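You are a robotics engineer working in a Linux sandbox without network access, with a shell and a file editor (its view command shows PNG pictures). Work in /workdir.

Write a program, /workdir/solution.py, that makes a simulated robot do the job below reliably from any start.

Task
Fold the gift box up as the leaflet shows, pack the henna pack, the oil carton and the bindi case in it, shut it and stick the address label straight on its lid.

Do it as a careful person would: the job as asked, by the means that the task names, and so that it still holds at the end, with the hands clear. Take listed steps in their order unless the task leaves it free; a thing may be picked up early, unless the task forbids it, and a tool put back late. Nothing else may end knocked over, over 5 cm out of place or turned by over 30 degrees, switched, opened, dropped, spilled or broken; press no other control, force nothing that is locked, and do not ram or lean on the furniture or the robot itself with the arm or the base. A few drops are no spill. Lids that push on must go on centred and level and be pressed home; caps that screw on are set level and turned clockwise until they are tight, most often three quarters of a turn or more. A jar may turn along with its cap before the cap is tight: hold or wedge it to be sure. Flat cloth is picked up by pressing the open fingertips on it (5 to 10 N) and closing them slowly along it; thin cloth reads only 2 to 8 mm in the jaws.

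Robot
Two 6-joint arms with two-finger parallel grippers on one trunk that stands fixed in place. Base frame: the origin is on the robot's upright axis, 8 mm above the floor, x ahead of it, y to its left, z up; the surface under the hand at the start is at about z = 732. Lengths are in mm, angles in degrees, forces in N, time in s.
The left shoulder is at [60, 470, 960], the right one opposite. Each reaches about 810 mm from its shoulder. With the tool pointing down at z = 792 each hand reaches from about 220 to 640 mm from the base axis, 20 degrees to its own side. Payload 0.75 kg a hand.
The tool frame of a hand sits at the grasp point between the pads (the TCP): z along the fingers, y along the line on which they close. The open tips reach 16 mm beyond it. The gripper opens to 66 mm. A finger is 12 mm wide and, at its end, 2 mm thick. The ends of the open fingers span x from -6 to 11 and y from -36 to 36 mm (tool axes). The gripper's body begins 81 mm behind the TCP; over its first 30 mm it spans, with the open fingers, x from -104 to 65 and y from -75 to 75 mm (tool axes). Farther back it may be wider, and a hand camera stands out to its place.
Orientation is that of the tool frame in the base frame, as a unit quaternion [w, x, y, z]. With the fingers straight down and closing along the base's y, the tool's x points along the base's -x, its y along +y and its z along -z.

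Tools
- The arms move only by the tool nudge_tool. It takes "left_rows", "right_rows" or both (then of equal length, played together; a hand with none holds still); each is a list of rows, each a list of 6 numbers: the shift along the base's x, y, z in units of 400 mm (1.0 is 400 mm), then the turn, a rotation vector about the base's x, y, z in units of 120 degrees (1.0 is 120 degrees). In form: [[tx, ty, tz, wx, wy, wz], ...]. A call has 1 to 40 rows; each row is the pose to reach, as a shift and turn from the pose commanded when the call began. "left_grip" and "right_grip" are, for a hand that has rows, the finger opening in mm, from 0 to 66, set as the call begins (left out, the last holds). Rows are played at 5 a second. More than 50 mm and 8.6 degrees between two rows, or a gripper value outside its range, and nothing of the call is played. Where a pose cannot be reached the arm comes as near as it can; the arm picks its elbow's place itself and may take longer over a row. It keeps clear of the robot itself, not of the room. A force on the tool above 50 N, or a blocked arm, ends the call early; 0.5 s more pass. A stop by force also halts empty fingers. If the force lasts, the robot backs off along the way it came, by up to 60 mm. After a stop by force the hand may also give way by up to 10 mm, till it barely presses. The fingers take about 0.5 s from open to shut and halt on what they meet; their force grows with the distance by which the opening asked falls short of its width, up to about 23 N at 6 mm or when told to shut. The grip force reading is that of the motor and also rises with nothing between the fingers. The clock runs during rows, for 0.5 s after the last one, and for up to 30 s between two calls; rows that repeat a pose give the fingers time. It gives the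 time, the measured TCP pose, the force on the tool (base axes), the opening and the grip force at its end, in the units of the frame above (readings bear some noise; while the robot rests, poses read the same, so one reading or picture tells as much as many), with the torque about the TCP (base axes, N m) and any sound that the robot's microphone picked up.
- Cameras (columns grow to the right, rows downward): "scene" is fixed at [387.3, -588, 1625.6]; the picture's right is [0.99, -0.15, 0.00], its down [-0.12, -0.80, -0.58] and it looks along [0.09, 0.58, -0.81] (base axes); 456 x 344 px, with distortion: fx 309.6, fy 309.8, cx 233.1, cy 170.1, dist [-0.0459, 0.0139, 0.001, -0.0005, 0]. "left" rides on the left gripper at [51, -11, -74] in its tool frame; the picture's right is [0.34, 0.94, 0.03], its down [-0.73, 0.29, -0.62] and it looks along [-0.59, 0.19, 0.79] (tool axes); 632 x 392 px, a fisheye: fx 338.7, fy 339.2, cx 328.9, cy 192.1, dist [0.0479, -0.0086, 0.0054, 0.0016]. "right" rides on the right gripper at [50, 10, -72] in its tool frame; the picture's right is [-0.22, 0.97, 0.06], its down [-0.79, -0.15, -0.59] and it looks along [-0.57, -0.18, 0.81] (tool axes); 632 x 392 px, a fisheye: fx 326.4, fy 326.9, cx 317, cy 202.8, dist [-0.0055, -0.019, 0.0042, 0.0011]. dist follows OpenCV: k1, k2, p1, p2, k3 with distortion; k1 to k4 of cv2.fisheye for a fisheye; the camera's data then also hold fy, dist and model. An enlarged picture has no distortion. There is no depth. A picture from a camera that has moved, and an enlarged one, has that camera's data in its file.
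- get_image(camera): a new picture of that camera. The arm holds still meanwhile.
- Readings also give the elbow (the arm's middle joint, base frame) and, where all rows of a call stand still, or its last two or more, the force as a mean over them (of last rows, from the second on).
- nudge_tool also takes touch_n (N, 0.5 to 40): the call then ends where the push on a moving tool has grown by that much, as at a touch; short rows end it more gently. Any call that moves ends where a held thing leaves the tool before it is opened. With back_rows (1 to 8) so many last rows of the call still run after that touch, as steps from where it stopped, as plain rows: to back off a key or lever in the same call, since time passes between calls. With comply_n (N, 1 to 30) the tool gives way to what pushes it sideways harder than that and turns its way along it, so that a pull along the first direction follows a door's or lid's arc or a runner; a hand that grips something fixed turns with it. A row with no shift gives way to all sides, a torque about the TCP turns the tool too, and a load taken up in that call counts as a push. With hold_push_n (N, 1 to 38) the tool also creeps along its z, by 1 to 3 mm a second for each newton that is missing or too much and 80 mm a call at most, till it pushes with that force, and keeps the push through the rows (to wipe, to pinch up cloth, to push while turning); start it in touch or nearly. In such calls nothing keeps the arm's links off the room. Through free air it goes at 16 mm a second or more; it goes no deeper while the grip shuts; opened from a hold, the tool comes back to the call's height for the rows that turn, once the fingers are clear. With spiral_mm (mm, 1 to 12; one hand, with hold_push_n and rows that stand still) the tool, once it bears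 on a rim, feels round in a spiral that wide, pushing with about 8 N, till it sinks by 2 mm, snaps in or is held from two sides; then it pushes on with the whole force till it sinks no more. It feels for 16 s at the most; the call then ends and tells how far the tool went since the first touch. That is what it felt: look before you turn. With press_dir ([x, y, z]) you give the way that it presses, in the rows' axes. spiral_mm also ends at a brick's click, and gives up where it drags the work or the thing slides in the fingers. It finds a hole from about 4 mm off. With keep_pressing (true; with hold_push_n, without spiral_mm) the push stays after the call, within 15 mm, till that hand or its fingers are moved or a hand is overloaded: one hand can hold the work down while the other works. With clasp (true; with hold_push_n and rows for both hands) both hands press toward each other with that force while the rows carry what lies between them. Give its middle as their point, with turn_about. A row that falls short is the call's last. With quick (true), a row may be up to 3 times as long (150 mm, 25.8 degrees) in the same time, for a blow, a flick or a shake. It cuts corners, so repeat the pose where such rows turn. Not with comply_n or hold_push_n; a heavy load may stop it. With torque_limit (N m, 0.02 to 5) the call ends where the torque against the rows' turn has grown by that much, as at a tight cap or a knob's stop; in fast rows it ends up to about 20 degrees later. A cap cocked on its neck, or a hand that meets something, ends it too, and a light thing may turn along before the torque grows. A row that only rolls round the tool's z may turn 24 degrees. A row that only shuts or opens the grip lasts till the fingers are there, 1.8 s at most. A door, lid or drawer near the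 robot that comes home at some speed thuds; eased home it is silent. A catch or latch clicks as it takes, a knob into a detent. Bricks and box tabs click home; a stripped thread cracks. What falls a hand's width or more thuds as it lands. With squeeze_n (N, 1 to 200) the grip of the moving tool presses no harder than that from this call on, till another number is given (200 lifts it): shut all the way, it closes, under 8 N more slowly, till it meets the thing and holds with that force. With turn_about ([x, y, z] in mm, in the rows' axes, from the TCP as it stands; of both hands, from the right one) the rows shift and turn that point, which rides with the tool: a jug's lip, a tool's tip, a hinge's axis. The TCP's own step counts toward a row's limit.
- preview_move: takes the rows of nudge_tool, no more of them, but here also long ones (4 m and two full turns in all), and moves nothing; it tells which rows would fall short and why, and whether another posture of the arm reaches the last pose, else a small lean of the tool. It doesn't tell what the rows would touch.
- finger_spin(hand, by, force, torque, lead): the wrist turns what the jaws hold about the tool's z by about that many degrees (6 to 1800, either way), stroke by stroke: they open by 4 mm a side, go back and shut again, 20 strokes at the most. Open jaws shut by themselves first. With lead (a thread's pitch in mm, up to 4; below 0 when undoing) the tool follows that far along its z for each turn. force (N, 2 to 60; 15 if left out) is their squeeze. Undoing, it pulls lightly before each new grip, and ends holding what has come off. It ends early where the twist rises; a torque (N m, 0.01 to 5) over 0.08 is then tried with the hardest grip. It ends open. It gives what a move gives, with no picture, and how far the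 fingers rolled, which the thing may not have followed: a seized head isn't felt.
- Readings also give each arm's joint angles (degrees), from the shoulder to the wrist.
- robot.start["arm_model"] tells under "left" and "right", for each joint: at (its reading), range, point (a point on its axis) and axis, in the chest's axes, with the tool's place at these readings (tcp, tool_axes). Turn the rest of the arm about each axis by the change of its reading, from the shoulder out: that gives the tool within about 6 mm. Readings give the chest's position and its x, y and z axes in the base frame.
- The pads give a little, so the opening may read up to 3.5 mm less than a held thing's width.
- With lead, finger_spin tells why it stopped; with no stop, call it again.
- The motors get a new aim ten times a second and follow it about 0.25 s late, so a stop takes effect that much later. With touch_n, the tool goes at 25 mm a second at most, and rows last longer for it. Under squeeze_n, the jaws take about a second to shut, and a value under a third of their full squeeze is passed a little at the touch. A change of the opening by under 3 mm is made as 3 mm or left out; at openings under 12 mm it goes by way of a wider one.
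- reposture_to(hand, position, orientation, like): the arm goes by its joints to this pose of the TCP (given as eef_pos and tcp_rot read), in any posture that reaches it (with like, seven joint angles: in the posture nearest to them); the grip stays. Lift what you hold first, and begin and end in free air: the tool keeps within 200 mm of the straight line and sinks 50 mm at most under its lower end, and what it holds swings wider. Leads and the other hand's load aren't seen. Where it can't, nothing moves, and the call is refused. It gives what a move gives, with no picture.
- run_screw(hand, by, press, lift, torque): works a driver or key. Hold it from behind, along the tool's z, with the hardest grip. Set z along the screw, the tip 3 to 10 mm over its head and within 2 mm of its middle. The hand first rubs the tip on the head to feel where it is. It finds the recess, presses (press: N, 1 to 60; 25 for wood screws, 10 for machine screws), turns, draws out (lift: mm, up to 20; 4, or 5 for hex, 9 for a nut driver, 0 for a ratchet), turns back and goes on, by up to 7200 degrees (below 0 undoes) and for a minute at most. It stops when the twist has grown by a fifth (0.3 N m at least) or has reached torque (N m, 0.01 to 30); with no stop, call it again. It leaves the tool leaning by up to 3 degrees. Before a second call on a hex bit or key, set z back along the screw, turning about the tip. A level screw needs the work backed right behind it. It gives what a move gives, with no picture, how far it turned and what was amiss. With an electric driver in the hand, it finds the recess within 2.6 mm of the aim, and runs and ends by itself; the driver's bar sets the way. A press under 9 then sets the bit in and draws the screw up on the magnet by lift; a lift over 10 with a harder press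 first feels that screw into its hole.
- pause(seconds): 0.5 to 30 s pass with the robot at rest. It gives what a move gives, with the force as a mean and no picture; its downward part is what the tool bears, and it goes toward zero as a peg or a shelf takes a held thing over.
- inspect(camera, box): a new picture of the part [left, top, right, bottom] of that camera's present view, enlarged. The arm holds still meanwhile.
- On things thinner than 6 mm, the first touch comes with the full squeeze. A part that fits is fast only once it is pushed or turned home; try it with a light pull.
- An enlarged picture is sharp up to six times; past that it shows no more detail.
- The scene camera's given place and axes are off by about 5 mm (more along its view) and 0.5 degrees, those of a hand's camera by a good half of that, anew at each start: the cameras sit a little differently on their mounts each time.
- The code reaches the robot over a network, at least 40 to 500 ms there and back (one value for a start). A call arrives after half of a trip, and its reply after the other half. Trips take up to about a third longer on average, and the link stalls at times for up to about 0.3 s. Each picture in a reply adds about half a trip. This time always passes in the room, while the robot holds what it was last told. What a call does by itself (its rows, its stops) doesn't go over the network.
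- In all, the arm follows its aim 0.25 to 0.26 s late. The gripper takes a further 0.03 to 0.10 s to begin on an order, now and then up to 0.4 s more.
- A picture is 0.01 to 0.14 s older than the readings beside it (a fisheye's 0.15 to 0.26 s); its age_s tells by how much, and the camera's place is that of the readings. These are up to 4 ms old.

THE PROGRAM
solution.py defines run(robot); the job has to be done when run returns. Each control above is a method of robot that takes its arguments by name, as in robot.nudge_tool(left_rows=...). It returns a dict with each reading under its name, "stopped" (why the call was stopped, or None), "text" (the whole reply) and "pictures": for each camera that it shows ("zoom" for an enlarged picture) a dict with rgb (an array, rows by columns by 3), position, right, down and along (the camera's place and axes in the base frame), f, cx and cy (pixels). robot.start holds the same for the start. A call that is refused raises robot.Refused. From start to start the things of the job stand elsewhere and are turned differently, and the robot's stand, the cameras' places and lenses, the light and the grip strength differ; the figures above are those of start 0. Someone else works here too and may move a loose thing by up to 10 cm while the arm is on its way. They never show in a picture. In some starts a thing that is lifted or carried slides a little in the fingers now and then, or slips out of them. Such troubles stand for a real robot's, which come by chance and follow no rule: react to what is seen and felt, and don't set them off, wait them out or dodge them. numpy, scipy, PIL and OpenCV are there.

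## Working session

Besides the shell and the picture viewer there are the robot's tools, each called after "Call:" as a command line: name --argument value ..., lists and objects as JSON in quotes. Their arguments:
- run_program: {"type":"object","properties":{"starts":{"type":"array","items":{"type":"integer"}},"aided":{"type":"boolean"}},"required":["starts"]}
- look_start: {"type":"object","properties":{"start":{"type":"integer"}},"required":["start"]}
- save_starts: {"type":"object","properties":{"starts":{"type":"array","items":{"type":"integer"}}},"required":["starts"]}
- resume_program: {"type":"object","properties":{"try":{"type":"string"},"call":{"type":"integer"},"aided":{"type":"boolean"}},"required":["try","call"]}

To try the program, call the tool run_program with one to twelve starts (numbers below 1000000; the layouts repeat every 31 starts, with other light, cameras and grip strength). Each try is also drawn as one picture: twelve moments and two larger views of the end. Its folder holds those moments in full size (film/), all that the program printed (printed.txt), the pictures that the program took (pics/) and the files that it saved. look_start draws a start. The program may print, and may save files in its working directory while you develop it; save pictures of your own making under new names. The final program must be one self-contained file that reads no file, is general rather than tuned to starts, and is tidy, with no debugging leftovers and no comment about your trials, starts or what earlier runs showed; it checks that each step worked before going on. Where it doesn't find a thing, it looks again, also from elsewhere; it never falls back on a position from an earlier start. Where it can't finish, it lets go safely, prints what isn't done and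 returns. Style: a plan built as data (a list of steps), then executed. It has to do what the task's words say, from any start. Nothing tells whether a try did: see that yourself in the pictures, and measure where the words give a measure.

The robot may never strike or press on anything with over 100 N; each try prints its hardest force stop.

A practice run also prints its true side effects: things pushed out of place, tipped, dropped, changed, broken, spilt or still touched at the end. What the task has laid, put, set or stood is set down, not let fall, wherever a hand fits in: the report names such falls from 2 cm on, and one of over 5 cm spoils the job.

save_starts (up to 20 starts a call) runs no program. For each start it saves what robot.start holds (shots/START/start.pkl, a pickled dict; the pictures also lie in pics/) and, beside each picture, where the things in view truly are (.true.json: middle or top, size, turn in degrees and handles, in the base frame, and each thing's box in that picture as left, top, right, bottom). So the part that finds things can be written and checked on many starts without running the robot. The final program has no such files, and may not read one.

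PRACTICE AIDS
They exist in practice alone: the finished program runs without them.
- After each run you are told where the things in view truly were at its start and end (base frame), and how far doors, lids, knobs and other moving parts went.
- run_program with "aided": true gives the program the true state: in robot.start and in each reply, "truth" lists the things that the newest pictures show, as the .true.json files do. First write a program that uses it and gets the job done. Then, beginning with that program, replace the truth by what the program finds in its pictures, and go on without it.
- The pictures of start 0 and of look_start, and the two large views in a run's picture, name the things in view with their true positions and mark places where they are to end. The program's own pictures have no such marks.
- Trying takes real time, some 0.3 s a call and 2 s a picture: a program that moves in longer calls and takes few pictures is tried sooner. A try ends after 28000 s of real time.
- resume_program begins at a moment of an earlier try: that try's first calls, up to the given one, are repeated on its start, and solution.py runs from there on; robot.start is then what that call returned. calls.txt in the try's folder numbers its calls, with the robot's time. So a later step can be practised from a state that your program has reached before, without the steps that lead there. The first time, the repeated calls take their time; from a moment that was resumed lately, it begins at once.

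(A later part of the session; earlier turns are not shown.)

```bash
cd /workdir; cat src/37_track.py src/38_things.py src/40_calibrate.py
```

```text
def within(polygon, points):
    """Which points lie inside a flat polygon."""
    a = np.asarray(polygon, float)
    b, x, y = np.roll(a, -1, 0), points[:, :1], points[:, 1:2]
    crossings = ((a[:, 1] > y) != (b[:, 1] > y)) & (x < a[:, 0] + (y - a[:, 1]) * (b[:, 0] - a[:, 0]) / (b[:, 1] - a[:, 1] + 1e-9))
    return crossings.sum(1) % 2 == 1


class Edges:
    """Those points on the panels' rims at which a view should show pink card ending."""

    RIMS = [edge_points(outline, 5, 4) for *_, outline in PANELS.values()]
    PANEL = np.concatenate([np.full(len(points), i) for i, (points, _) in enumerate(RIMS)])
    POINTS, OUTWARD = (np.vstack(column) for column in zip(*RIMS))
    CUT = ~within(OUTLINE, POINTS + OUTWARD) | ((np.abs(np.abs(POINTS[:, 0]) - 53.3) < 1.1) & (np.abs(POINTS[:, 1]) > 88))
    CLEAR = 0.022

    def __init__(self, view, box, angles):
        self.view = view
        poses = [compose(box, pose) for pose in panel_poses(angles).values()]
        eyes = np.array([apply(invert(pose), view.pose[0]) for pose in poses])
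        sight = unit(eyes[self.PANEL] - self.POINTS)
        self.points, self.use = self.POINTS + CARD * UP * (sight[:, 2:] > 0), slice(None)
        points, outward, _ = self.placed(box, angles)
        hidden, backed = np.abs(sight[:, 2]) < 0.15, np.zeros(len(points), bool)
        for i, (pose, eye, (*_, outline)) in enumerate(zip(poses, eyes, PANELS.values())):
            for reach in (-1.5, 3.5):
                ray = apply(invert(pose), points + reach * outward) - eye
                share = (CARD * (eye[2] > 0) - eye[2]) / (ray[:, 2] + 1e-9)
                hit = within(outline, eye + share[:, None] * ray) & (share > 0) & (self.PANEL != i)
                hidden |= hit & ((1 - share) * np.linalg.norm(ray, axis=1) > 1)
                backed |= hit & (reach > 0)
        cut_face = self.CUT & (np.sum(sight * self.OUTWARD, 1) > 0.3)
        self.use = np.flatnonzero(~hidden & (cut_face | ~backed) & (apply(invert(view.pose), points)[:, 2] > 20))

    def placed(self, box, angles):
        positions, rotations = (np.array(column)[self.PANEL[self.use]] for column in zip(*panel_poses(angles).values()))
        points, outward, tangents = (np.einsum("nij,nj->ni", box[1] @ rotations, v[self.use])
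                                     for v in (self.points, self.OUTWARD, np.cross(UP, self.OUTWARD)))
        return points + apply(box, positions), outward, tangents

    def evidence(self, pixels, across, slack=2.0):
        """Above 0 for each pixel at which the edge shows, below 0 where it is missing."""
        fading = self.view.fading(pixels, across, np.arange(-slack, slack + 0.1)).max(1)
        return np.nan_to_num(np.clip(fading / self.CLEAR - 1, -0.6, 0.6))


def agreement(views, box, angles, slack=2.0):
    """For each panel, how far the pictures bear out a state of the box, in points on its rim."""
    total = np.zeros(len(PANELS))
    for view in views:
        edges = Edges(view, box, angles)
        if len(edges.use):
            np.add.at(total, Edges.PANEL[edges.use], edges.evidence(*view.rims(*edges.placed(box, angles)), slack) / 0.6)
    return total


def refine_box(views, box, angles, free, reaches=(12, 8, 5, 3, 3)):
    """Fit the box's place and the angles of the free panels to the nearest edges."""
    def state(x):
        return (box[0] + vec(*x[:2], 0), rz(x[2]) @ box[1]), dict(angles, **{name: angles.get(name, 0) + d for name, d in zip(free, x[3:])})

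    x = np.zeros(3 + len(free))
    for reach in reaches:
        matches, offsets = [], np.arange(-reach - 1, reach + 1.01, 0.5)
        for view in views:
            edges = Edges(view, *state(x))
            if len(edges.use):
                pixels, across = view.rims(*edges.placed(*state(x)))
                shift, strength = strongest(np.sqrt(np.nan_to_num(view.fading(pixels, across, offsets))), offsets, reach)
                found = strength ** 2 > Edges.CLEAR
                edges.use = edges.use[found]
                matches.append((edges, (pixels + across * shift[:, None])[found], across[found]))

        def misfit(x):
            rows = [np.sum((edges.view.project(edges.placed(*state(x))[0]) - target) * across, 1) for edges, target, across in matches]
            return np.concatenate(rows + [x / 8])

        x = least_squares(misfit, x, loss="cauchy", f_scale=max(0.8, reach / 5), max_nfev=6).x
    return state(x)


def track_box(views, box, angles, ranges):
    """The box's place and its panels' angles, of which those named may lie anywhere in their ranges."""
    for _ in range(2):
        box, angles = refine_box(views, box, angles, [], (12, 7, 4))
        for name, (low, high) in ranges.items():
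            best = max(sweep(low, high, 5), key=lambda a: agreement(views, box, dict(angles, **{name: a})).sum() - abs(a - angles.get(name, 0)) / 40)
            angles = dict(angles, **{name: best})
    return refine_box(views, box, angles, list(ranges), (5, 3, 3))


# ---------------------------------------------------------------- the gifts, their board and the label

BOARD, LABEL = "gift board", "address label"
FEEDER_HEIGHT = 75.0
USUAL_SIZES = {"henna pack": vec(125, 30, 17), "bindi case": vec(50, 40, 16), "oil carton": vec(70, 24, 22),
               BOARD: vec(232, 148, 8), LABEL: vec(78, 55, 0.2)}
CORNERS = np.array(list(itertools.product((-0.5, 0.5), repeat=3)))


@functools.lru_cache(maxsize=40)
def likeness(view, name):
    """Per pixel: 1 where the colour is the thing's, -1 where it is not, 0 where that cannot be told."""
    levels = np.log(view.smooth() + 12)
    red, blue, light = levels[..., 0] - levels[..., 1], levels[..., 2] - levels[..., 1], levels.min(-1)
    open_view = ~view.dark()
    gifts = {"henna pack": np.minimum(-0.03 - red, -0.15 - blue) / 0.07, "bindi case": (red - 0.62) / 0.12,
             "oil carton": np.minimum((-0.7 - blue) / 0.12, (0.3 - np.abs(red - 0.25)) / 0.05)}
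    any_gift = np.max(list(gifts.values()), 0) > 0
    white = (light - np.median(light[open_view]) - 0.45) / 0.1
    if name in gifts:
        score, unknown = gifts[name], (any_gift | (white > 0) | ~open_view) & (gifts[name] < 0) | (levels.max(-1) < 3.6)
    elif name == BOARD:
        score, unknown = (blue - red - np.median((blue - red)[open_view]) - 0.12) / 0.05, ndi.binary_dilation(any_gift, iterations=3) | ~open_view
    else:
        filled = cv2.morphologyEx(light + 0.5 * (blue - red), cv2.MORPH_CLOSE, np.ones((5, 5)))
        low, high = np.percentile(filled[open_view], (50, 99))
        score, unknown = (filled - (low + high) / 2) / (0.2 * (high - low)), False
    return np.where(unknown | view.fingers, 0, np.clip(score, -1, 1)).astype(np.float32)


class Block:
    """A thing with square corners: its pose, with x along its longest side, and its size."""

    def __init__(self, name, pose, size):
        self.name, self.pose, self.size = name, pose, size

    @property
    def corners(self):
        return apply(self.pose, CORNERS * self.size)

    def changed(self, x):
        """Shifted, turned and grown in its own axes; it grows upward from where it rests."""
        return Block(self.name, compose(self.pose, (x[:3] + x[8] / 2 * UP, matrix_of(x[3:6]))), self.size + x[6:])

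    def outline(self, view):
        """Points on its outline in a view, as blends of its corners, and the outward normals there."""
        pixels = view.project(self.corners)
        hull = cv2.convexHull(pixels.astype(np.float32), returnPoints=False)[:, 0]
        blends, normals = [], []
        for i, j in zip(hull, np.roll(hull, -1)):
            side = pixels[j] - pixels[i]
            for share in np.linspace(0, 1, int(min(np.linalg.norm(side) / 5, 24)) + 1)[1:-1]:
                blends.append(np.eye(8)[i] * (1 - share) + np.eye(8)[j] * share)
                normals.append(unit(vec(side[1], -side[0])))
        return np.reshape(blends, (-1, 8)), np.reshape(normals, (-1, 2))


def search_block(views, name, bottom, near=(450, 0), radius=700):
    """The likeliest place of a thing that lies at a height, and how like it that place looks, up to 1."""
    size = USUAL_SIZES[name]
    cell = size[1] / 10
    xs, ys = np.arange(120, 800, cell), np.arange(-680, 680, cell)
    ground = np.stack([*np.meshgrid(xs, ys, indexing="ij"), np.full((len(xs), len(ys)), bottom + size[2])], -1)
    seen = np.nan_to_num([sample(likeness(view, name), view.project(ground)) for view in views])
    seen = seen.sum(0) / np.maximum(np.abs(seen).sum(0), 0.6 * len(views))
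    half = int(0.6 * np.linalg.norm(size) / cell) + 2
    grid, found = cell * np.moveaxis(np.mgrid[-half:half + 1, -half:half + 1], 0, -1), []
    allowed = (np.linalg.norm(ground[..., :2] - near[:2], axis=-1) < radius).astype(np.uint8)
    for yaw in range(-90, 90, 6):
        beyond = (np.abs(grid @ rz(yaw)[:2, :2]) - size[:2] / 2).max(-1) / cell
        inside, around = beyond < 0, (beyond > 1) & (beyond < 3)
        scores = cv2.filter2D(seen, -1, inside / inside.sum()) - cv2.filter2D(np.maximum(seen, 0), -1, around / around.sum())
        _, score, _, (j, i) = cv2.minMaxLoc(scores, allowed)
        found.append((score, xs[i], ys[j], yaw))
    score, x, y, yaw = max(found)
    return Block(name, (vec(x, y, bottom + size[2] / 2), rz(yaw)), size), score


def fit_block(views, guess, spread, reaches=(22, 14, 8, 5, 4)):
    """Fit a thing to its outline in the views; gives it and the share of the outline that agrees."""
    x, spread = np.zeros(9), vec(*spread)
    for reach in reaches:
        matches, offsets, count = [], np.arange(-reach - 4, reach + 4.01, 0.5), 0
        for view in views:
            block = guess.changed(x * spread)
            blends, normals = block.outline(view)
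            if len(blends):
                pixels = view.project(blends @ block.corners)
                sums = np.nan_to_num(sample(likeness(view, guess.name), pixels[:, None] + normals[:, None] * offsets[:, None])).cumsum(1)
                rows, best = np.arange(len(sums)), sums[:, 8:-8].argmax(1) + 8
                found = sums[rows, best] - np.maximum(sums[rows, best - 8], sums[rows, best + 8]) > 3
                matches.append((view, blends[found], (pixels + normals * (offsets[best, None] + 0.25))[found], normals[found]))
                count += len(blends)

        def misfit(x):
            corners = guess.changed(x * spread).corners
            return np.concatenate([np.sum((view.project(blends @ corners) - target) * normals, 1) for view, blends, target, normals in matches] + [x] * 4)

        fit = least_squares(misfit, x, loss="cauchy", f_scale=max(1, reach / 4), max_nfev=8)
        x = fit.x
    return guess.changed(x * spread), np.sum(np.abs(fit.fun[:-36]) < 2.5) / max(count, 1)

# ---------------------------------------------------------------- calibration

NOMINAL_TABLE = 740.0
# Bearing from the shoulder, lean along it, lean across it, roll, and the camera's distance from the blank.
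CALIBRATION_VIEWS = [(0, 0, 0, -50, 300), (0, -30, 0, -70, 230), (0, -35, -25, -30, 210), (0, 5, -20, -20, 230),
                     (0, 10, 0, 15, 200), (0, -30, 0, 0, 200), (0, -25, 25, 35, 230), (0, -5, 25, -20, 200),
                     (0, -20, 15, -95, 220), (0, -15, -15, -120, 240)]


def viewpoint(rig, hand, target, rotation, distance):
    """The fingertip pose from which the hand's camera sees a point, clear of the fingers."""
    position, axes = rig.mounts[hand]
    ray = unit(axes @ vec(0, -0.2, 1))
    return target - rotation @ (position + distance * ray), rotation


def find_blank(rig):
    """Look for the flat blank from above, with either hand and from several places."""
    for hand, x, y in (("right", 310, -80), ("left", 310, 120), ("right", 360, -200), ("left", 380, 60)):
        rig.move({hand: [(vec(x, y, 1020), ry(10) @ DOWN)], OTHER[hand]: [rest_pose(OTHER[hand])]}, 160)
        view = rig.look(hand)
        seen, agreeing = fit_blank(view, search_blank(view, NOMINAL_TABLE))
        if agreeing > 110:
            position = compose(view.pose, seen)
            return position[0], rz(yaw_of(position))
    raise Failed("the flat box is nowhere to be seen")


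def rest_pose(hand):
    return vec(330, 380 * SIDE[hand], 1000), rz(-20 * SIDE[hand]) @ DOWN


def survey_blank(rig, hand, blank):
    """See the blank from many postures: a list of (joint angles, the blank's pose in the camera)."""
    arm, s, shots = rig.arms[hand], -SIDE[hand], []
    target = apply(blank, vec(55, 0, 0))
    bearing = atan2(*(target - shoulder(hand))[1::-1])
    for swing, lean, tilt, roll, distance in CALIBRATION_VIEWS:
        for extra in range(0, 40, 5):
            rotation = rz(bearing + s * swing) @ ry(lean - extra) @ rx(s * tilt) @ rz(s * roll) @ DOWN
            position, _ = viewpoint(rig, hand, target, rotation, distance)
            position[2] = max(position[2], blank[0][2] + 110)
            position[0] += max(0, 260 - (position - 215 * rotation[:, 2])[0], 260 - position[0])
            if arm.joints_for((position, rotation))[2] > 45:
                break
        rig.move({hand: [(position, rotation)]}, 150, dwell=1)
        arm.remember()
        view = rig.look(hand)
        seen, agreeing = fit_blank(view, blank)
        if agreeing < 100:
            seen, agreeing = fit_blank(view, search_blank(view, blank[0][2]))
        if agreeing >= 90:
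            shots.append((arm.q, seen))
    rig.move({hand: [rest_pose(hand)]}, 160)
    arm.remember()
    return shots


def solve_calibration(rig, shots, blank):
    """Fit both arms' joint errors, their cameras' mounts and the blank's pose to the shots."""
    spread = np.r_[0.7, 0.7, 0.8, 1.5, 2.0, 2.5, 0.001, 0.05, 0.15, 0.3, 0.3, 0.001, [1.5] * 3, [3.0] * 3, [0.3] * 3]
    usual = np.zeros(21)
    usual[8] = 0.15
    mounts = dict(rig.mounts)
    marks = np.array([[-60, 110, 0], [-60, -110, 0], [180, 0, 0]], float)

    def adopt(x):
        for hand, own in zip(HANDS, x[4:].reshape(2, -1) * spread + usual):
            arm = rig.arms[hand]
            arm.offset, arm.flex, arm.shift = own[:6], own[6:12], own[12:15]
            rig.mounts[hand] = mounts[hand][0] + own[15:18], matrix_of(own[18:]) @ mounts[hand][1]
        return blank[0] + x[:3], rz(x[3]) @ blank[1]

    def errors(x):
        pose, rows = adopt(x), []
        for hand in HANDS:
            for q, seen in shots[hand]:
                points = np.vstack([marks, invert(seen)[0] * 0.6])
                camera = compose(rig.arms[hand].tip_at(q), rig.mounts[hand])
                rows.append((apply(compose(camera, seen), points) - apply(pose, points)).ravel())
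        return np.array(rows)

    x = np.zeros(46)
    for scale in (6.0, 1.5):
        x = least_squares(lambda x: np.r_[scale * np.arcsinh(errors(x).ravel() / 0.8 / scale), x[4:]], x, max_nfev=5).x
    misses = np.sqrt(np.mean(errors(x) ** 2, 1))
    return adopt(x), misses


def calibrate(rig):
    blank = find_blank(rig)
    rig.move({hand: [rest_pose(hand)] for hand in HANDS}, 160)
    shots = {hand: survey_blank(rig, hand, blank) for hand in HANDS}
    blank, misses = solve_calibration(rig, shots, blank)
    log("calibration", [len(s) for s in shots.values()], misses, blank[0], yaw_of(blank))  # DEV
    for arm in rig.arms.values():
        arm.learn_servo()
        log(arm.hand, arm.offset, arm.flex, arm.shift, rig.mounts[arm.hand][0], arm.sag, arm.friction)  # DEV
    return blank
```

```bash
cd /workdir; cat src/50_job.py src/52_look.py src/54_place.py src/56_fold.py
```

```text
# ---------------------------------------------------------------- moves in the box's frame

MIRROR = {"left": np.eye(3), "right": np.diag([1.0, -1, 1])}
NO_PUSH = (0, 0, 0)
FARTHEST_WRIST = vec(115, 66, 195)
GRASP_HEIGHT = 5.0
GENTLE_GRIP = 9.0


def attitude(back=0.0, out=0.0, roll=0.0):
    """A left hand that leans toward the box's front and to its own side.

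    At roll 0 it closes along y, at roll -90 along x with its camera on the outer side.
    """
    return matrix_of([-out, -back, 0]) @ rz(roll) @ DOWN


def at(point, rotation, finger=(0, 0, 0), push=NO_PUSH):
    """The waypoint that puts a spot on the fingertips at a point, pushing there."""
    return vec(*point) - rotation @ vec(*finger), rotation, vec(*push)


def each(hands):
    return HANDS if hands == HANDS else (hands,)


def sweep(first, last, step=10.0):
    return np.linspace(first, last, int(np.ceil(abs(last - first) / step)) + 1)


class Hinge:
    """A crease through a point; its panel points one way when flat and another when folded square."""

    def __init__(self, point, flat, square=(0, 0, 1)):
        self.point, self.flat, self.square = vec(*point), vec(*flat), vec(*square)

    def along(self, angle):
        return self.flat * cos(angle) + self.square * sin(angle)

    def onward(self, angle):
        return self.along(angle + 90)

    def behind(self, angle, radius, depth=CARD / 2):
        return self.point + radius * self.along(angle) - depth * self.onward(angle)


class Job:
    """The robot at work. Waypoints are written for the left hand and mirrored for the right one."""

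    def __init__(self, rig):
        self.rig, self.arms = rig, rig.arms
        self.box = None
        self.angles = {}
        self.things = {}

    def placed(self, hand, waypoint, frame=None):
        m, frame, (position, rotation, push) = MIRROR[hand], frame or self.box, waypoint
        return *compose(frame, (m @ position, m @ rotation @ m)), frame[1] @ m @ push

    def move(self, hands, path, speed=100.0, grip=None, dwell=0, **options):
        hands = each(hands)
        return self.rig.move({hand: [self.placed(hand, waypoint) for waypoint in path] for hand in hands}, speed,
                             None if grip is None else dict.fromkeys(hands, grip), dwell, **options)

    def where(self, hand, finger=(0, 0, 0)):
        m = MIRROR[hand]
        return m @ apply(compose(invert(self.box), self.arms[hand].tip), m @ vec(*finger))

    def wait(self, seconds):
        self.rig.robot.pause(seconds=seconds)

    def rise(self, hand, height, out=0.0):
        m = MIRROR[hand]
        position, rotation = compose(invert(self.box), self.arms[hand].goal)
        position, rotation = m @ position, m @ rotation @ m
        if position[2] < height:
            self.move(hand, [at(position, rotation), at((position[0], position[1] + out, height), rotation)], 120)

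    def stand_by(self, hand, roll=-90):
        self.rise(hand, 75)
        self.move(hand, [at((-15, 175, 125), attitude(10, 20, roll))], 150)
        self.arms[hand].trim()

    def travel(self, hand, target, height, grip=None):
        """Go by the joints from above where the hand is to above a pose."""
        arm, top = self.arms[hand], self.box[0][2] + height
        ends = [arm.joints_for((vec(*position[:2], max(position[2], top)), rotation)) for position, rotation in (arm.goal, target[:2])]
        path = [arm.tip_at(q) for q in np.linspace(*ends, int(np.abs(ends[1] - ends[0]).max() / 15) + 2)]
        return self.rig.move({hand: [(vec(*p[:2], max(p[2], top)), r) for p, r in path]}, 160, None if grip is None else {hand: grip})

    # ------------------------------------------------------------ looking

    def obstacles(self):
        """Points on the robot's body and on the box."""
        poses = panel_poses(self.angles).values()
        return np.vstack([BODY] + [apply(compose(self.box, pose), points[::2]) for pose, (points, _) in zip(poses, Edges.RIMS)])

    def look_round(self, hand, target, distance):
        """Pictures of a place, each from as new a direction as the arm allows."""
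        arm, obstacles, choices, rays = self.arms[hand], self.obstacles(), [], [vec(0, 0, 1)]
        bearing = atan2(*(target - shoulder(hand))[1::-1])
        for lean, tilt, roll in itertools.product(range(-30, 50, 15), range(-30, 31, 15), (-110, -70, -30, 10, 50, 90)):
            tip = viewpoint(self.rig, hand, target, rz(bearing) @ ry(lean) @ rx(tilt) @ rz(roll * SIDE[hand]) @ DOWN, distance)
            q, ray = arm.joints_for(tip), unit(target - compose(tip, self.rig.mounts[hand])[0])
            if (ray[2] < -0.72 and tip[0][2] > self.box[0][2] + 105 and abs(q[3]) < 80
                    and arm.reaches(tip, 9) and clearance(tip, obstacles) > 30):
                choices.append((tip, q, ray))
        while choices:
            merits = [min(45, *(acos(ray @ other) for other in rays)) - 0.3 * acos(-ray[2]) - 0.06 * np.abs(q - arm.q).sum()
                      for _, q, ray in choices]
            tip, _, ray = choices.pop(int(np.argmax(merits)))
            rays.append(ray)
            self.travel(hand, tip, 105, grip=66)
            self.rig.move({hand: [tip]})
            yield self.rig.look(hand)

    def overview(self, hand):
        """Two pictures of the table on a hand's own side."""
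        views = []
        for x, lean in ((250, 22), (380, 8)):
            self.rig.move({hand: [(vec(x, 340 * SIDE[hand], 1030), rz(-20 * SIDE[hand]) @ ry(lean) @ DOWN)]}, 160, {hand: 66}, 1)
            views.append(self.rig.look(hand))
        return views

    # ------------------------------------------------------------ making room

    def room(self, pose, low, high):
        """How far two outlines in the box's frame keep from the gift board and from the label feeder."""
        feeder = Block("", compose(self.things[LABEL].pose, (vec(32, 0, 0), np.eye(3))), vec(142, 120, 0))
        return min((np.abs(apply(compose(invert(block.pose), pose), points)) - block.size / 2)[:, :2].max(1).min()
                   for block, points in ((self.things[BOARD], low), (feeder, high)))

    def best_place(self, xs, ys, yaws, low, high, cost):
        """The cheapest place for the box at which the hands have room."""
        low, high = (np.vstack([edge_points(outline, 10)[0] * share for share in (0.6, 1)]) for outline in (low, high))
        places = [(vec(x, y, self.box[0][2]), rz(yaw)) for x, y, yaw in itertools.product(xs, ys, yaws)]
        return min(places, key=lambda pose: cost(*pose[0][:2], yaw_of(pose)) + 4 * max(0, 14 - self.room(pose, low, high)))

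    def folding_place(self):
        """Where the nearer hand reaches the lid's far end, no nearer to the table's edge than the blank lies now."""
        def cost(x, y, yaw):
            pose, hand = (vec(x, y, self.box[0][2]), rz(yaw)), "left" if y > 0 else "right"
            stretch = np.linalg.norm(apply(pose, MIRROR[hand] @ FARTHEST_WRIST) - shoulder(hand))
            pried = apply(compose(invert(self.box), pose), [(-104, 32 * SIDE[hand], 0), (-50, -182, 0), (-104, 0, 0)])
            return 0.3 * abs(x - 375) + 0.1 * abs(y) + abs(yaw) + 2 * max(0, stretch - 565) + 2 * max(0, -106 - pried[:, 0].min())

        return self.best_place(range(369, 406, 6), range(-100, 101, 5), (-8, -4, 0, 4), OUTLINE,
                               both_halves([(-115, 200), (-45, 260), (30, 260), (40, 232), (125, 215), (135, 150), (250, 130)]), cost)

    def slide_blank(self, place):
        """Slide the flat blank to a place under the fingertips of both hands, by the roomiest way."""
        start, rim = self.box, edge_points(OUTLINE, 8)[0]
        corners = [blend(start, place, 0.5)] + [(vec(a[0][0], b[0][1], a[0][2]), turned[1])
                                                for a, b in ((start, place), (place, start)) for turned in (start, place)]
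        ways = [[blend(a, b, t) for a, b in ((start, corner), (corner, place)) for t in (0.25, 0.5, 0.75, 1)] for corner in corners]
        way = max(ways, key=lambda way: min(8, *(self.room(pose, rim, rim) for pose in way)))
        r, paths = attitude(0, 24, -90), {}
        for hand in HANDS:
            for x, y in ((20, 125), (0, 170), (-35, 170), (75, 105)):
                paths[hand] = [self.placed(hand, at((x, y, CARD), r, (10, 0, 0)), pose)[:2] for pose in [start] + way]
                if all(self.arms[hand].reaches(tip, 6) and clearance(tip, BODY) > 15 for tip in paths[hand]):
                    break
        self.rig.move({hand: [(p + z * UP, r) for z in (105, 9)] for hand, ((p, r), *_) in paths.items()}, 150, dict.fromkeys(HANDS, 24))
        self.rig.move({hand: [(p, r, force * UP) for force in (0, -10)] for hand, ((p, r), *_) in paths.items()}, 30)
        self.rig.move({hand: [(*b, 3.5 * (b[0] - a[0]) / (np.linalg.norm(b[0] - a[0]) + 0.5) - 10 * UP) for a, b in zip(path, path[1:])]
                       for hand, path in paths.items()}, 40, dwell=2)
        self.rig.move({hand: [(p + z * UP, r) for z in (5, 72)] for hand, (*_, (p, r)) in paths.items()})
        self.box = place

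    # ------------------------------------------------------------ folding

    def pin(self, hand, x, y, spread=0, lean=45, over=90, force=30.0, z=CARD):
        """Hold the box down with the fingertips."""
        r, edge = attitude(out=lean, roll=-90), (10, 0, 0)
        self.rise(hand, over)
        self.move(hand, [at((x, y, over), r, edge), at((x, y, z + 9), r, edge)], 150, grip=spread)
        self.move(hand, [at((x, y, z), r, edge), at((x, y, z), r, edge, (0, 0, -force))], 30)

    def pry(self, hand, hinge, radius, inward, r, finger, angle, preloads, effort):
        """Start a flat panel's fold by the friction of one fingertip on its cut edge."""
        edge, inward = hinge.behind(0, radius), vec(*inward)
        outside = edge - 4 * inward
        self.move(hand, [at(outside + 90 * UP, r, finger), at(outside + 8 * UP, r, finger)], 150, grip=66)
        self.move(hand, [at(outside, r, finger), at(outside, r, finger, -6 * UP)], 25)
        edge[2] = self.where(hand, finger)[2]
        for _ in range(4):
            self.move(hand, [at(edge, r, finger, share * preloads[0] * inward - down * UP)
                             for share, down in ((0, 6), (0.5, 7), (1, 6), (1, 5), (1, 4), (1, 3))], 15)
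            given = (self.where(hand, finger) - edge) @ inward
            log('  set', self.where(hand, finger) - edge)  # DEV
            if given < 0.5:
                break
            edge = edge + (given + 0.5) * inward
        hinge.point += edge - hinge.behind(0, radius)
        axis, path = np.cross(hinge.flat, hinge.square), [at(edge, r, finger, preloads[0] * inward - down * UP) for down in (2, 1)]
        for share in np.linspace(0, 1, int(angle / 2.5)):
            a = angle * (0.3 * share + 0.7 * share ** 2)
            preload = np.interp(a, (0.42 * angle, angle), preloads) * matrix_of(a * axis) @ inward
            path.append(at(hinge.behind(a, radius), r, finger, preload + effort * np.tanh(a / 15) * hinge.onward(a)))
        self.move(hand, path, 80, dwell=6)
        log('  miss', self.where(hand, finger) - hinge.behind(angle, radius))  # DEV

    def lift(self, hand, hinge, radius, inward, side, corner, stages):
        """Raise a panel by its side edge: pry it off the table, then wrap the pad round that edge."""
        inward = vec(*inward)

        def wrapped(angle, wrap_angle, slant):
            along, onward = hinge.along(min(angle, 90)), hinge.onward(min(angle, 90))
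            y = -side * (inward * cos(wrap_angle) + onward * sin(wrap_angle))
            z = -along * cos(slant) - (onward * cos(wrap_angle) - inward * sin(wrap_angle)) * sin(slant)
            return np.column_stack([np.cross(y, z), y, z])

        tip, pad = (corner, 33 * side, 0), (2, 33 * side, -13)
        r = wrapped(0, 8, stages[0][2] + stages[0][0])
        self.pry(hand, hinge, radius, inward, r, tip, 38, (7, 6), 1.3)
        first, clear = stages[0][0], -8 * inward
        self.move(hand, [at(hinge.behind(30, radius) + clear, r, tip),
                         at(hinge.behind(first, radius) + clear, wrapped(*stages[0][:3]), pad)], 100)
        path = []
        for a in sweep(first, stages[-1][0], 8):
            _, wrap_angle, slant, preload = (np.interp(a, np.array(stages)[:, 0], column) for column in zip(*stages))
            path.append(at(hinge.behind(a, radius), wrapped(a, wrap_angle, slant), pad, preload * inward + 1.3 * hinge.onward(a)))
        self.move(hand, path[:1], 25)
        self.move(hand, path[1:], 80)

    def fold_front(self, hand):
        self.pin(OTHER[hand], 15, 55, 50)
        hinge, r, finger = Hinge((-51.6, 32, CARD / 2), (-1, 0, 0)), attitude(back=7, roll=-90), (2, -33, 0)
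        self.pry(hand, hinge, 52.1, (1, 0, 0), r, finger, 72, (11, 4), 3.8)
        self.move(hand, [at(hinge.behind(54, 54), r, finger), at(hinge.behind(47, 66), r, finger)], 60)
        self.pin(OTHER[hand], 45, 70, 66, over=15)
        finger = 8, -33, 0
        path = [at(hinge.behind(12, 62), attitude(14, 5, -90), finger)]
        path += [at(hinge.behind(a, 44), attitude(max(0, 14 - a / 8), min(22, 5 + a / 4), -90), finger,
                    min(4.5, a / 15) * hinge.onward(a)) for a in sweep(15, 140)]
        self.move(hand, path, 60)
        self.wait(10)
        r = attitude(0, 22, -90)
        self.move(hand, [at(hinge.behind(a, 46), r, finger, max(0, a - 100) / 10 * hinge.onward(a)) for a in sweep(125, 60)]
                  + [at((-80, 45, 80), r, finger)], 80)
        self.angles["front"] = 78

    def fold_back(self, hand):
        self.pin(OTHER[hand], -9, 70, 26, 52, over=10, force=34)
        stages = (7, 14, 113, 5), (30, 25, 90, 4), (60, 42, 58, 3), (75, 58, 46, 2), (90, 75, 36, 2), (118, 80, 34, 1.5)
        self.lift(hand, Hinge((51.6, 72, CARD / 2), (1, 0, 0)), 163, (0, -1, 0), 1, 10, stages)
        self.wait(8)
        hinge, r = Hinge((51.6, 58, CARD / 2), (1, 0, 0)), attitude(0, 32, -90)
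        self.move(hand, [at(hinge.behind(a, 156), r, (10, 33, 0)) for a in sweep(110, 50)], 120)
        checkpoint('back1')  # DEV
        self.pin(OTHER[hand], -8, 152, 26, 30, over=12)
        self.move(hand, [at(hinge.behind(a, 156), r, (10, 25, 0), 1.3 * hinge.onward(a)) for a in sweep(50, 147)], 90, grip=50)
        draw(self, 'b', F=78, B=138, lid=11)  # DEV
        self.wait(10)
        self.move(hand, [at(hinge.behind(a, 156), r, (10, 25, 0)) for a in sweep(135, 72)] + [at((75, 130, 200), r)], 120)
        self.angles["back"] = 78

    def fold_ear(self, hand, wall):
        s = 1 if wall == "back" else -1
        upright = Hinge((s * 51.6, 85, CARD / 2), (s, 0, 0))
        angle = self.angles[wall]
        hinge = Hinge(upright.behind(angle, 17, 0), (0, 1, 0), upright.onward(angle))

        def spot(a, effort=0.0, radius=32):
            r = attitude(0, np.interp(a, (0, 145), (30, 55) if s > 0 else (20, 40)), -90)
            return at(hinge.behind(a, radius, 5), r, push=effort * hinge.onward(a))

        first = spot(-32, radius=40)
        self.move(hand, [at(first[0] + (0, 25, 70), first[1]), at(first[0] + (0, 0, 4), first[1])], 150, grip=0)
        self.move(hand, [spot(a, 1.7) for a in sweep(0, 145, 15)] + [spot(150, 4)], 70)
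        draw(self, 'e', F=self.angles['front'], B=self.angles['back'], **{'Lbe' if s > 0 else 'Lfe': 145})  # DEV
        self.wait(11)
        last = spot(45, radius=45)
        self.move(hand, [spot(110), spot(80), last, at(last[0] + (0, 30, 60), last[1])], 100)

    def raise_side(self, hand):
        stages = (10, 16, 80, 5), (30, 28, 65, 4), (60, 30, 36, 3), (80, 28, 16, 3)
        self.lift(hand, Hinge((-44, 88.3, CARD / 2), (0, 1, 0)), 94, (1, 0, 0), -1, 2, stages)
        self.wait(4)
        self.move(hand, [at((-56, 135, 80), attitude(12, 0, -120), (0, -33, 0)), at((-35, 140, 130), attitude(8, 0, -120))], 120)

    def land_on_ears(self, hand):
        r, flank = attitude(0, 72, -90), (14.3, 0, -32)
        if self.where(hand, flank)[2] < 40 or self.where(hand, flank)[1] > 110:
            self.rise(hand, 80)
            self.move(hand, [at((-15, 115, 90), r, flank)], 120)
        self.move(hand, [at((0, 93, 65), r, flank)], 120)
        self.move(hand, [at((2, 91, 63), r, flank)], grip=62, dwell=2)
        self.move(hand, [at((2, 90, 53), r, flank), at((2, 90, 51), r, flank, -18 * UP)], 25)

    def draw_ears(self, hand, last):
        """Draw the front and back walls upright by closing the fingers that lie on their ears."""
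        r, flank = attitude(0, 72, -90), (14.3, 0, -32)
        for width in sweep(62, last, 11)[1:]:
            self.move(hand, [at((2, 89, 49), r, flank, -18 * UP)], 25, grip=width, dwell=1)

    def hold_wall(self, hand, place=None, z=12):
        """Take a finished side wall between the fingers, draw the box to a place if one is given, and press it down."""
        r = attitude(14, 0, -180)
        self.rise(hand, 70)
        self.move(hand, [at((-3, 85, 72), r)], 120, grip=26)
        self.move(hand, [at((-3, 85, z), r)], 80)
        self.rig.grip(hand, 0)
        if place is not None:
            self.box = place
            self.move(hand, [at((-3, 85, z), r)], 50)
        self.move(hand, [at((-3, 85, z - 4), r), at((-3, 85, z - 4), r, push=-22 * UP)], 30)

    def free_wall(self, hand):
        self.rig.move({hand: [(*self.arms[hand].tip, -5 * UP)]})
        self.rig.grip(hand, 26)
        self.rise(hand, 75)

    def pry_side(self, hand):
        hinge, tip, pad = Hinge((-22, 88.3, CARD / 2), (0, 1, 0)), (2, -33, 0), (2, -33, -9)
        r = attitude(5, 7, -180)
        self.pry(hand, hinge, 109.2, (0, -1, 0), r, tip, 30, (8, 7), 1.2)
        clear = at(hinge.behind(28, 121), r, tip)
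        r = attitude(5, 18, -178)
        self.move(hand, [clear, at(hinge.behind(18, 121), r, pad), at(hinge.behind(5.5, 117), r, pad)], 80)
        self.move(hand, [at(hinge.behind(5.5, 109), r, pad, -2 * hinge.along(5.5))], 25)
        self.move(hand, [at(hinge.behind(a, 109 - a / 16), r, pad, 1.2 * hinge.onward(a) - max(0, 4 - a / 20) * hinge.along(a))
                         for a in sweep(8, 96, 8)], 80)
        self.wait(4)
        self.move(hand, [at(hinge.behind(a, 116), r, tip) for a in sweep(85, 60)] + [at((-22, 170, 125), r, tip)], 120)

    def stand_side(self, hand):
        """Push a raised side strip upright with the back of the inner finger, and open the fingers."""
        r, outer = attitude(14, 12, -180), Hinge((-3, 88.3, CARD / 2), (0, 1, 0))
        self.move(hand, [at((-3, 192, 125), r), at(outer.behind(30, 122), r)], 150, grip=0)
        self.move(hand, [at(outer.behind(a, np.interp(a, (36, 72), (104, 102)), 5), r) for a in sweep(36, 72)], 60)
        self.move(hand, [at(outer.behind(88, 98, 5), r, (0, 26, 0))], 25, grip=52, dwell=1)

    def roll_side(self, hand):
        """Roll the strip's end over the ears and get the wall between the fingers."""
        r, finger = attitude(14, 12, -180), (0, 26, 0)
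        top = Hinge((-3, 85, 56), (0, 0, 1), (0, -1, 0))
        self.move(hand, [at(top.behind(a, 42 - a / 30, 3), r, finger, 2 * top.onward(min(a, 90))) for a in sweep(0, 120)], 60)
        for width, z, out in ((42, 32, 9), (36, 24, 6)):
            self.move(hand, [at((-3, 90.5, z), attitude(14, out, -180), (0, -width / 2, 0), -2 * UP)], 25, grip=width)

    def pinch_side(self, hand):
        """Pinch the wall at its foot and slide down it. Leaning inward, the closing finger lifts the tab over the floor."""
        self.move(hand, [at((-3, 90.5, 11), attitude(14, 0, -180), (0, -18, 0), -2 * UP)], 25)
        for lean, width in ((-7, 30), (-9, 26), (-11, 26)):
            r = attitude(14, lean, -180)
            self.move(hand, [at((-3, 91, 11.5), r, (0, -width / 2, 0))], 25, grip=width, dwell=1)
            self.move(hand, [at((-3, 85, 11.5), r)], 25, grip=0, dwell=5, squeeze_n=14)
            if self.arms[hand].width < 10.5:
                break
        r = attitude(14, 0, -180)
        self.move(hand, [at((-3, 85, 11), r)], 25)
        heard = self.move(hand, [at((-3, 85, 6), r, push=-32 * UP)], 25, dwell=8)
        self.rig.move({hand: [(*self.arms[hand].tip, -4 * UP)]})
        self.rig.grip(hand, 30, squeeze_n=200)
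        self.move(hand, [at((-3, 85, 66), r)], 80)
        return "click" in heard

    def click_side(self, hand):
        """Press the top of a rolled wall till its tab clicks home."""
        r, heard = attitude(20, 8, -150), ""
        self.move(hand, [at((0, 83, 66), r)], 100, grip=0, dwell=1)
        for force in (8, 16, 26):
            heard = self.move(hand, [at((0, 83, 57), r, push=-force * UP)], 40, dwell=1)
            if "click" in heard:
                break
        self.move(hand, [at((0, 83, 57), r), at((0, 83, 75), r)], 60)
        return "click" in heard
```

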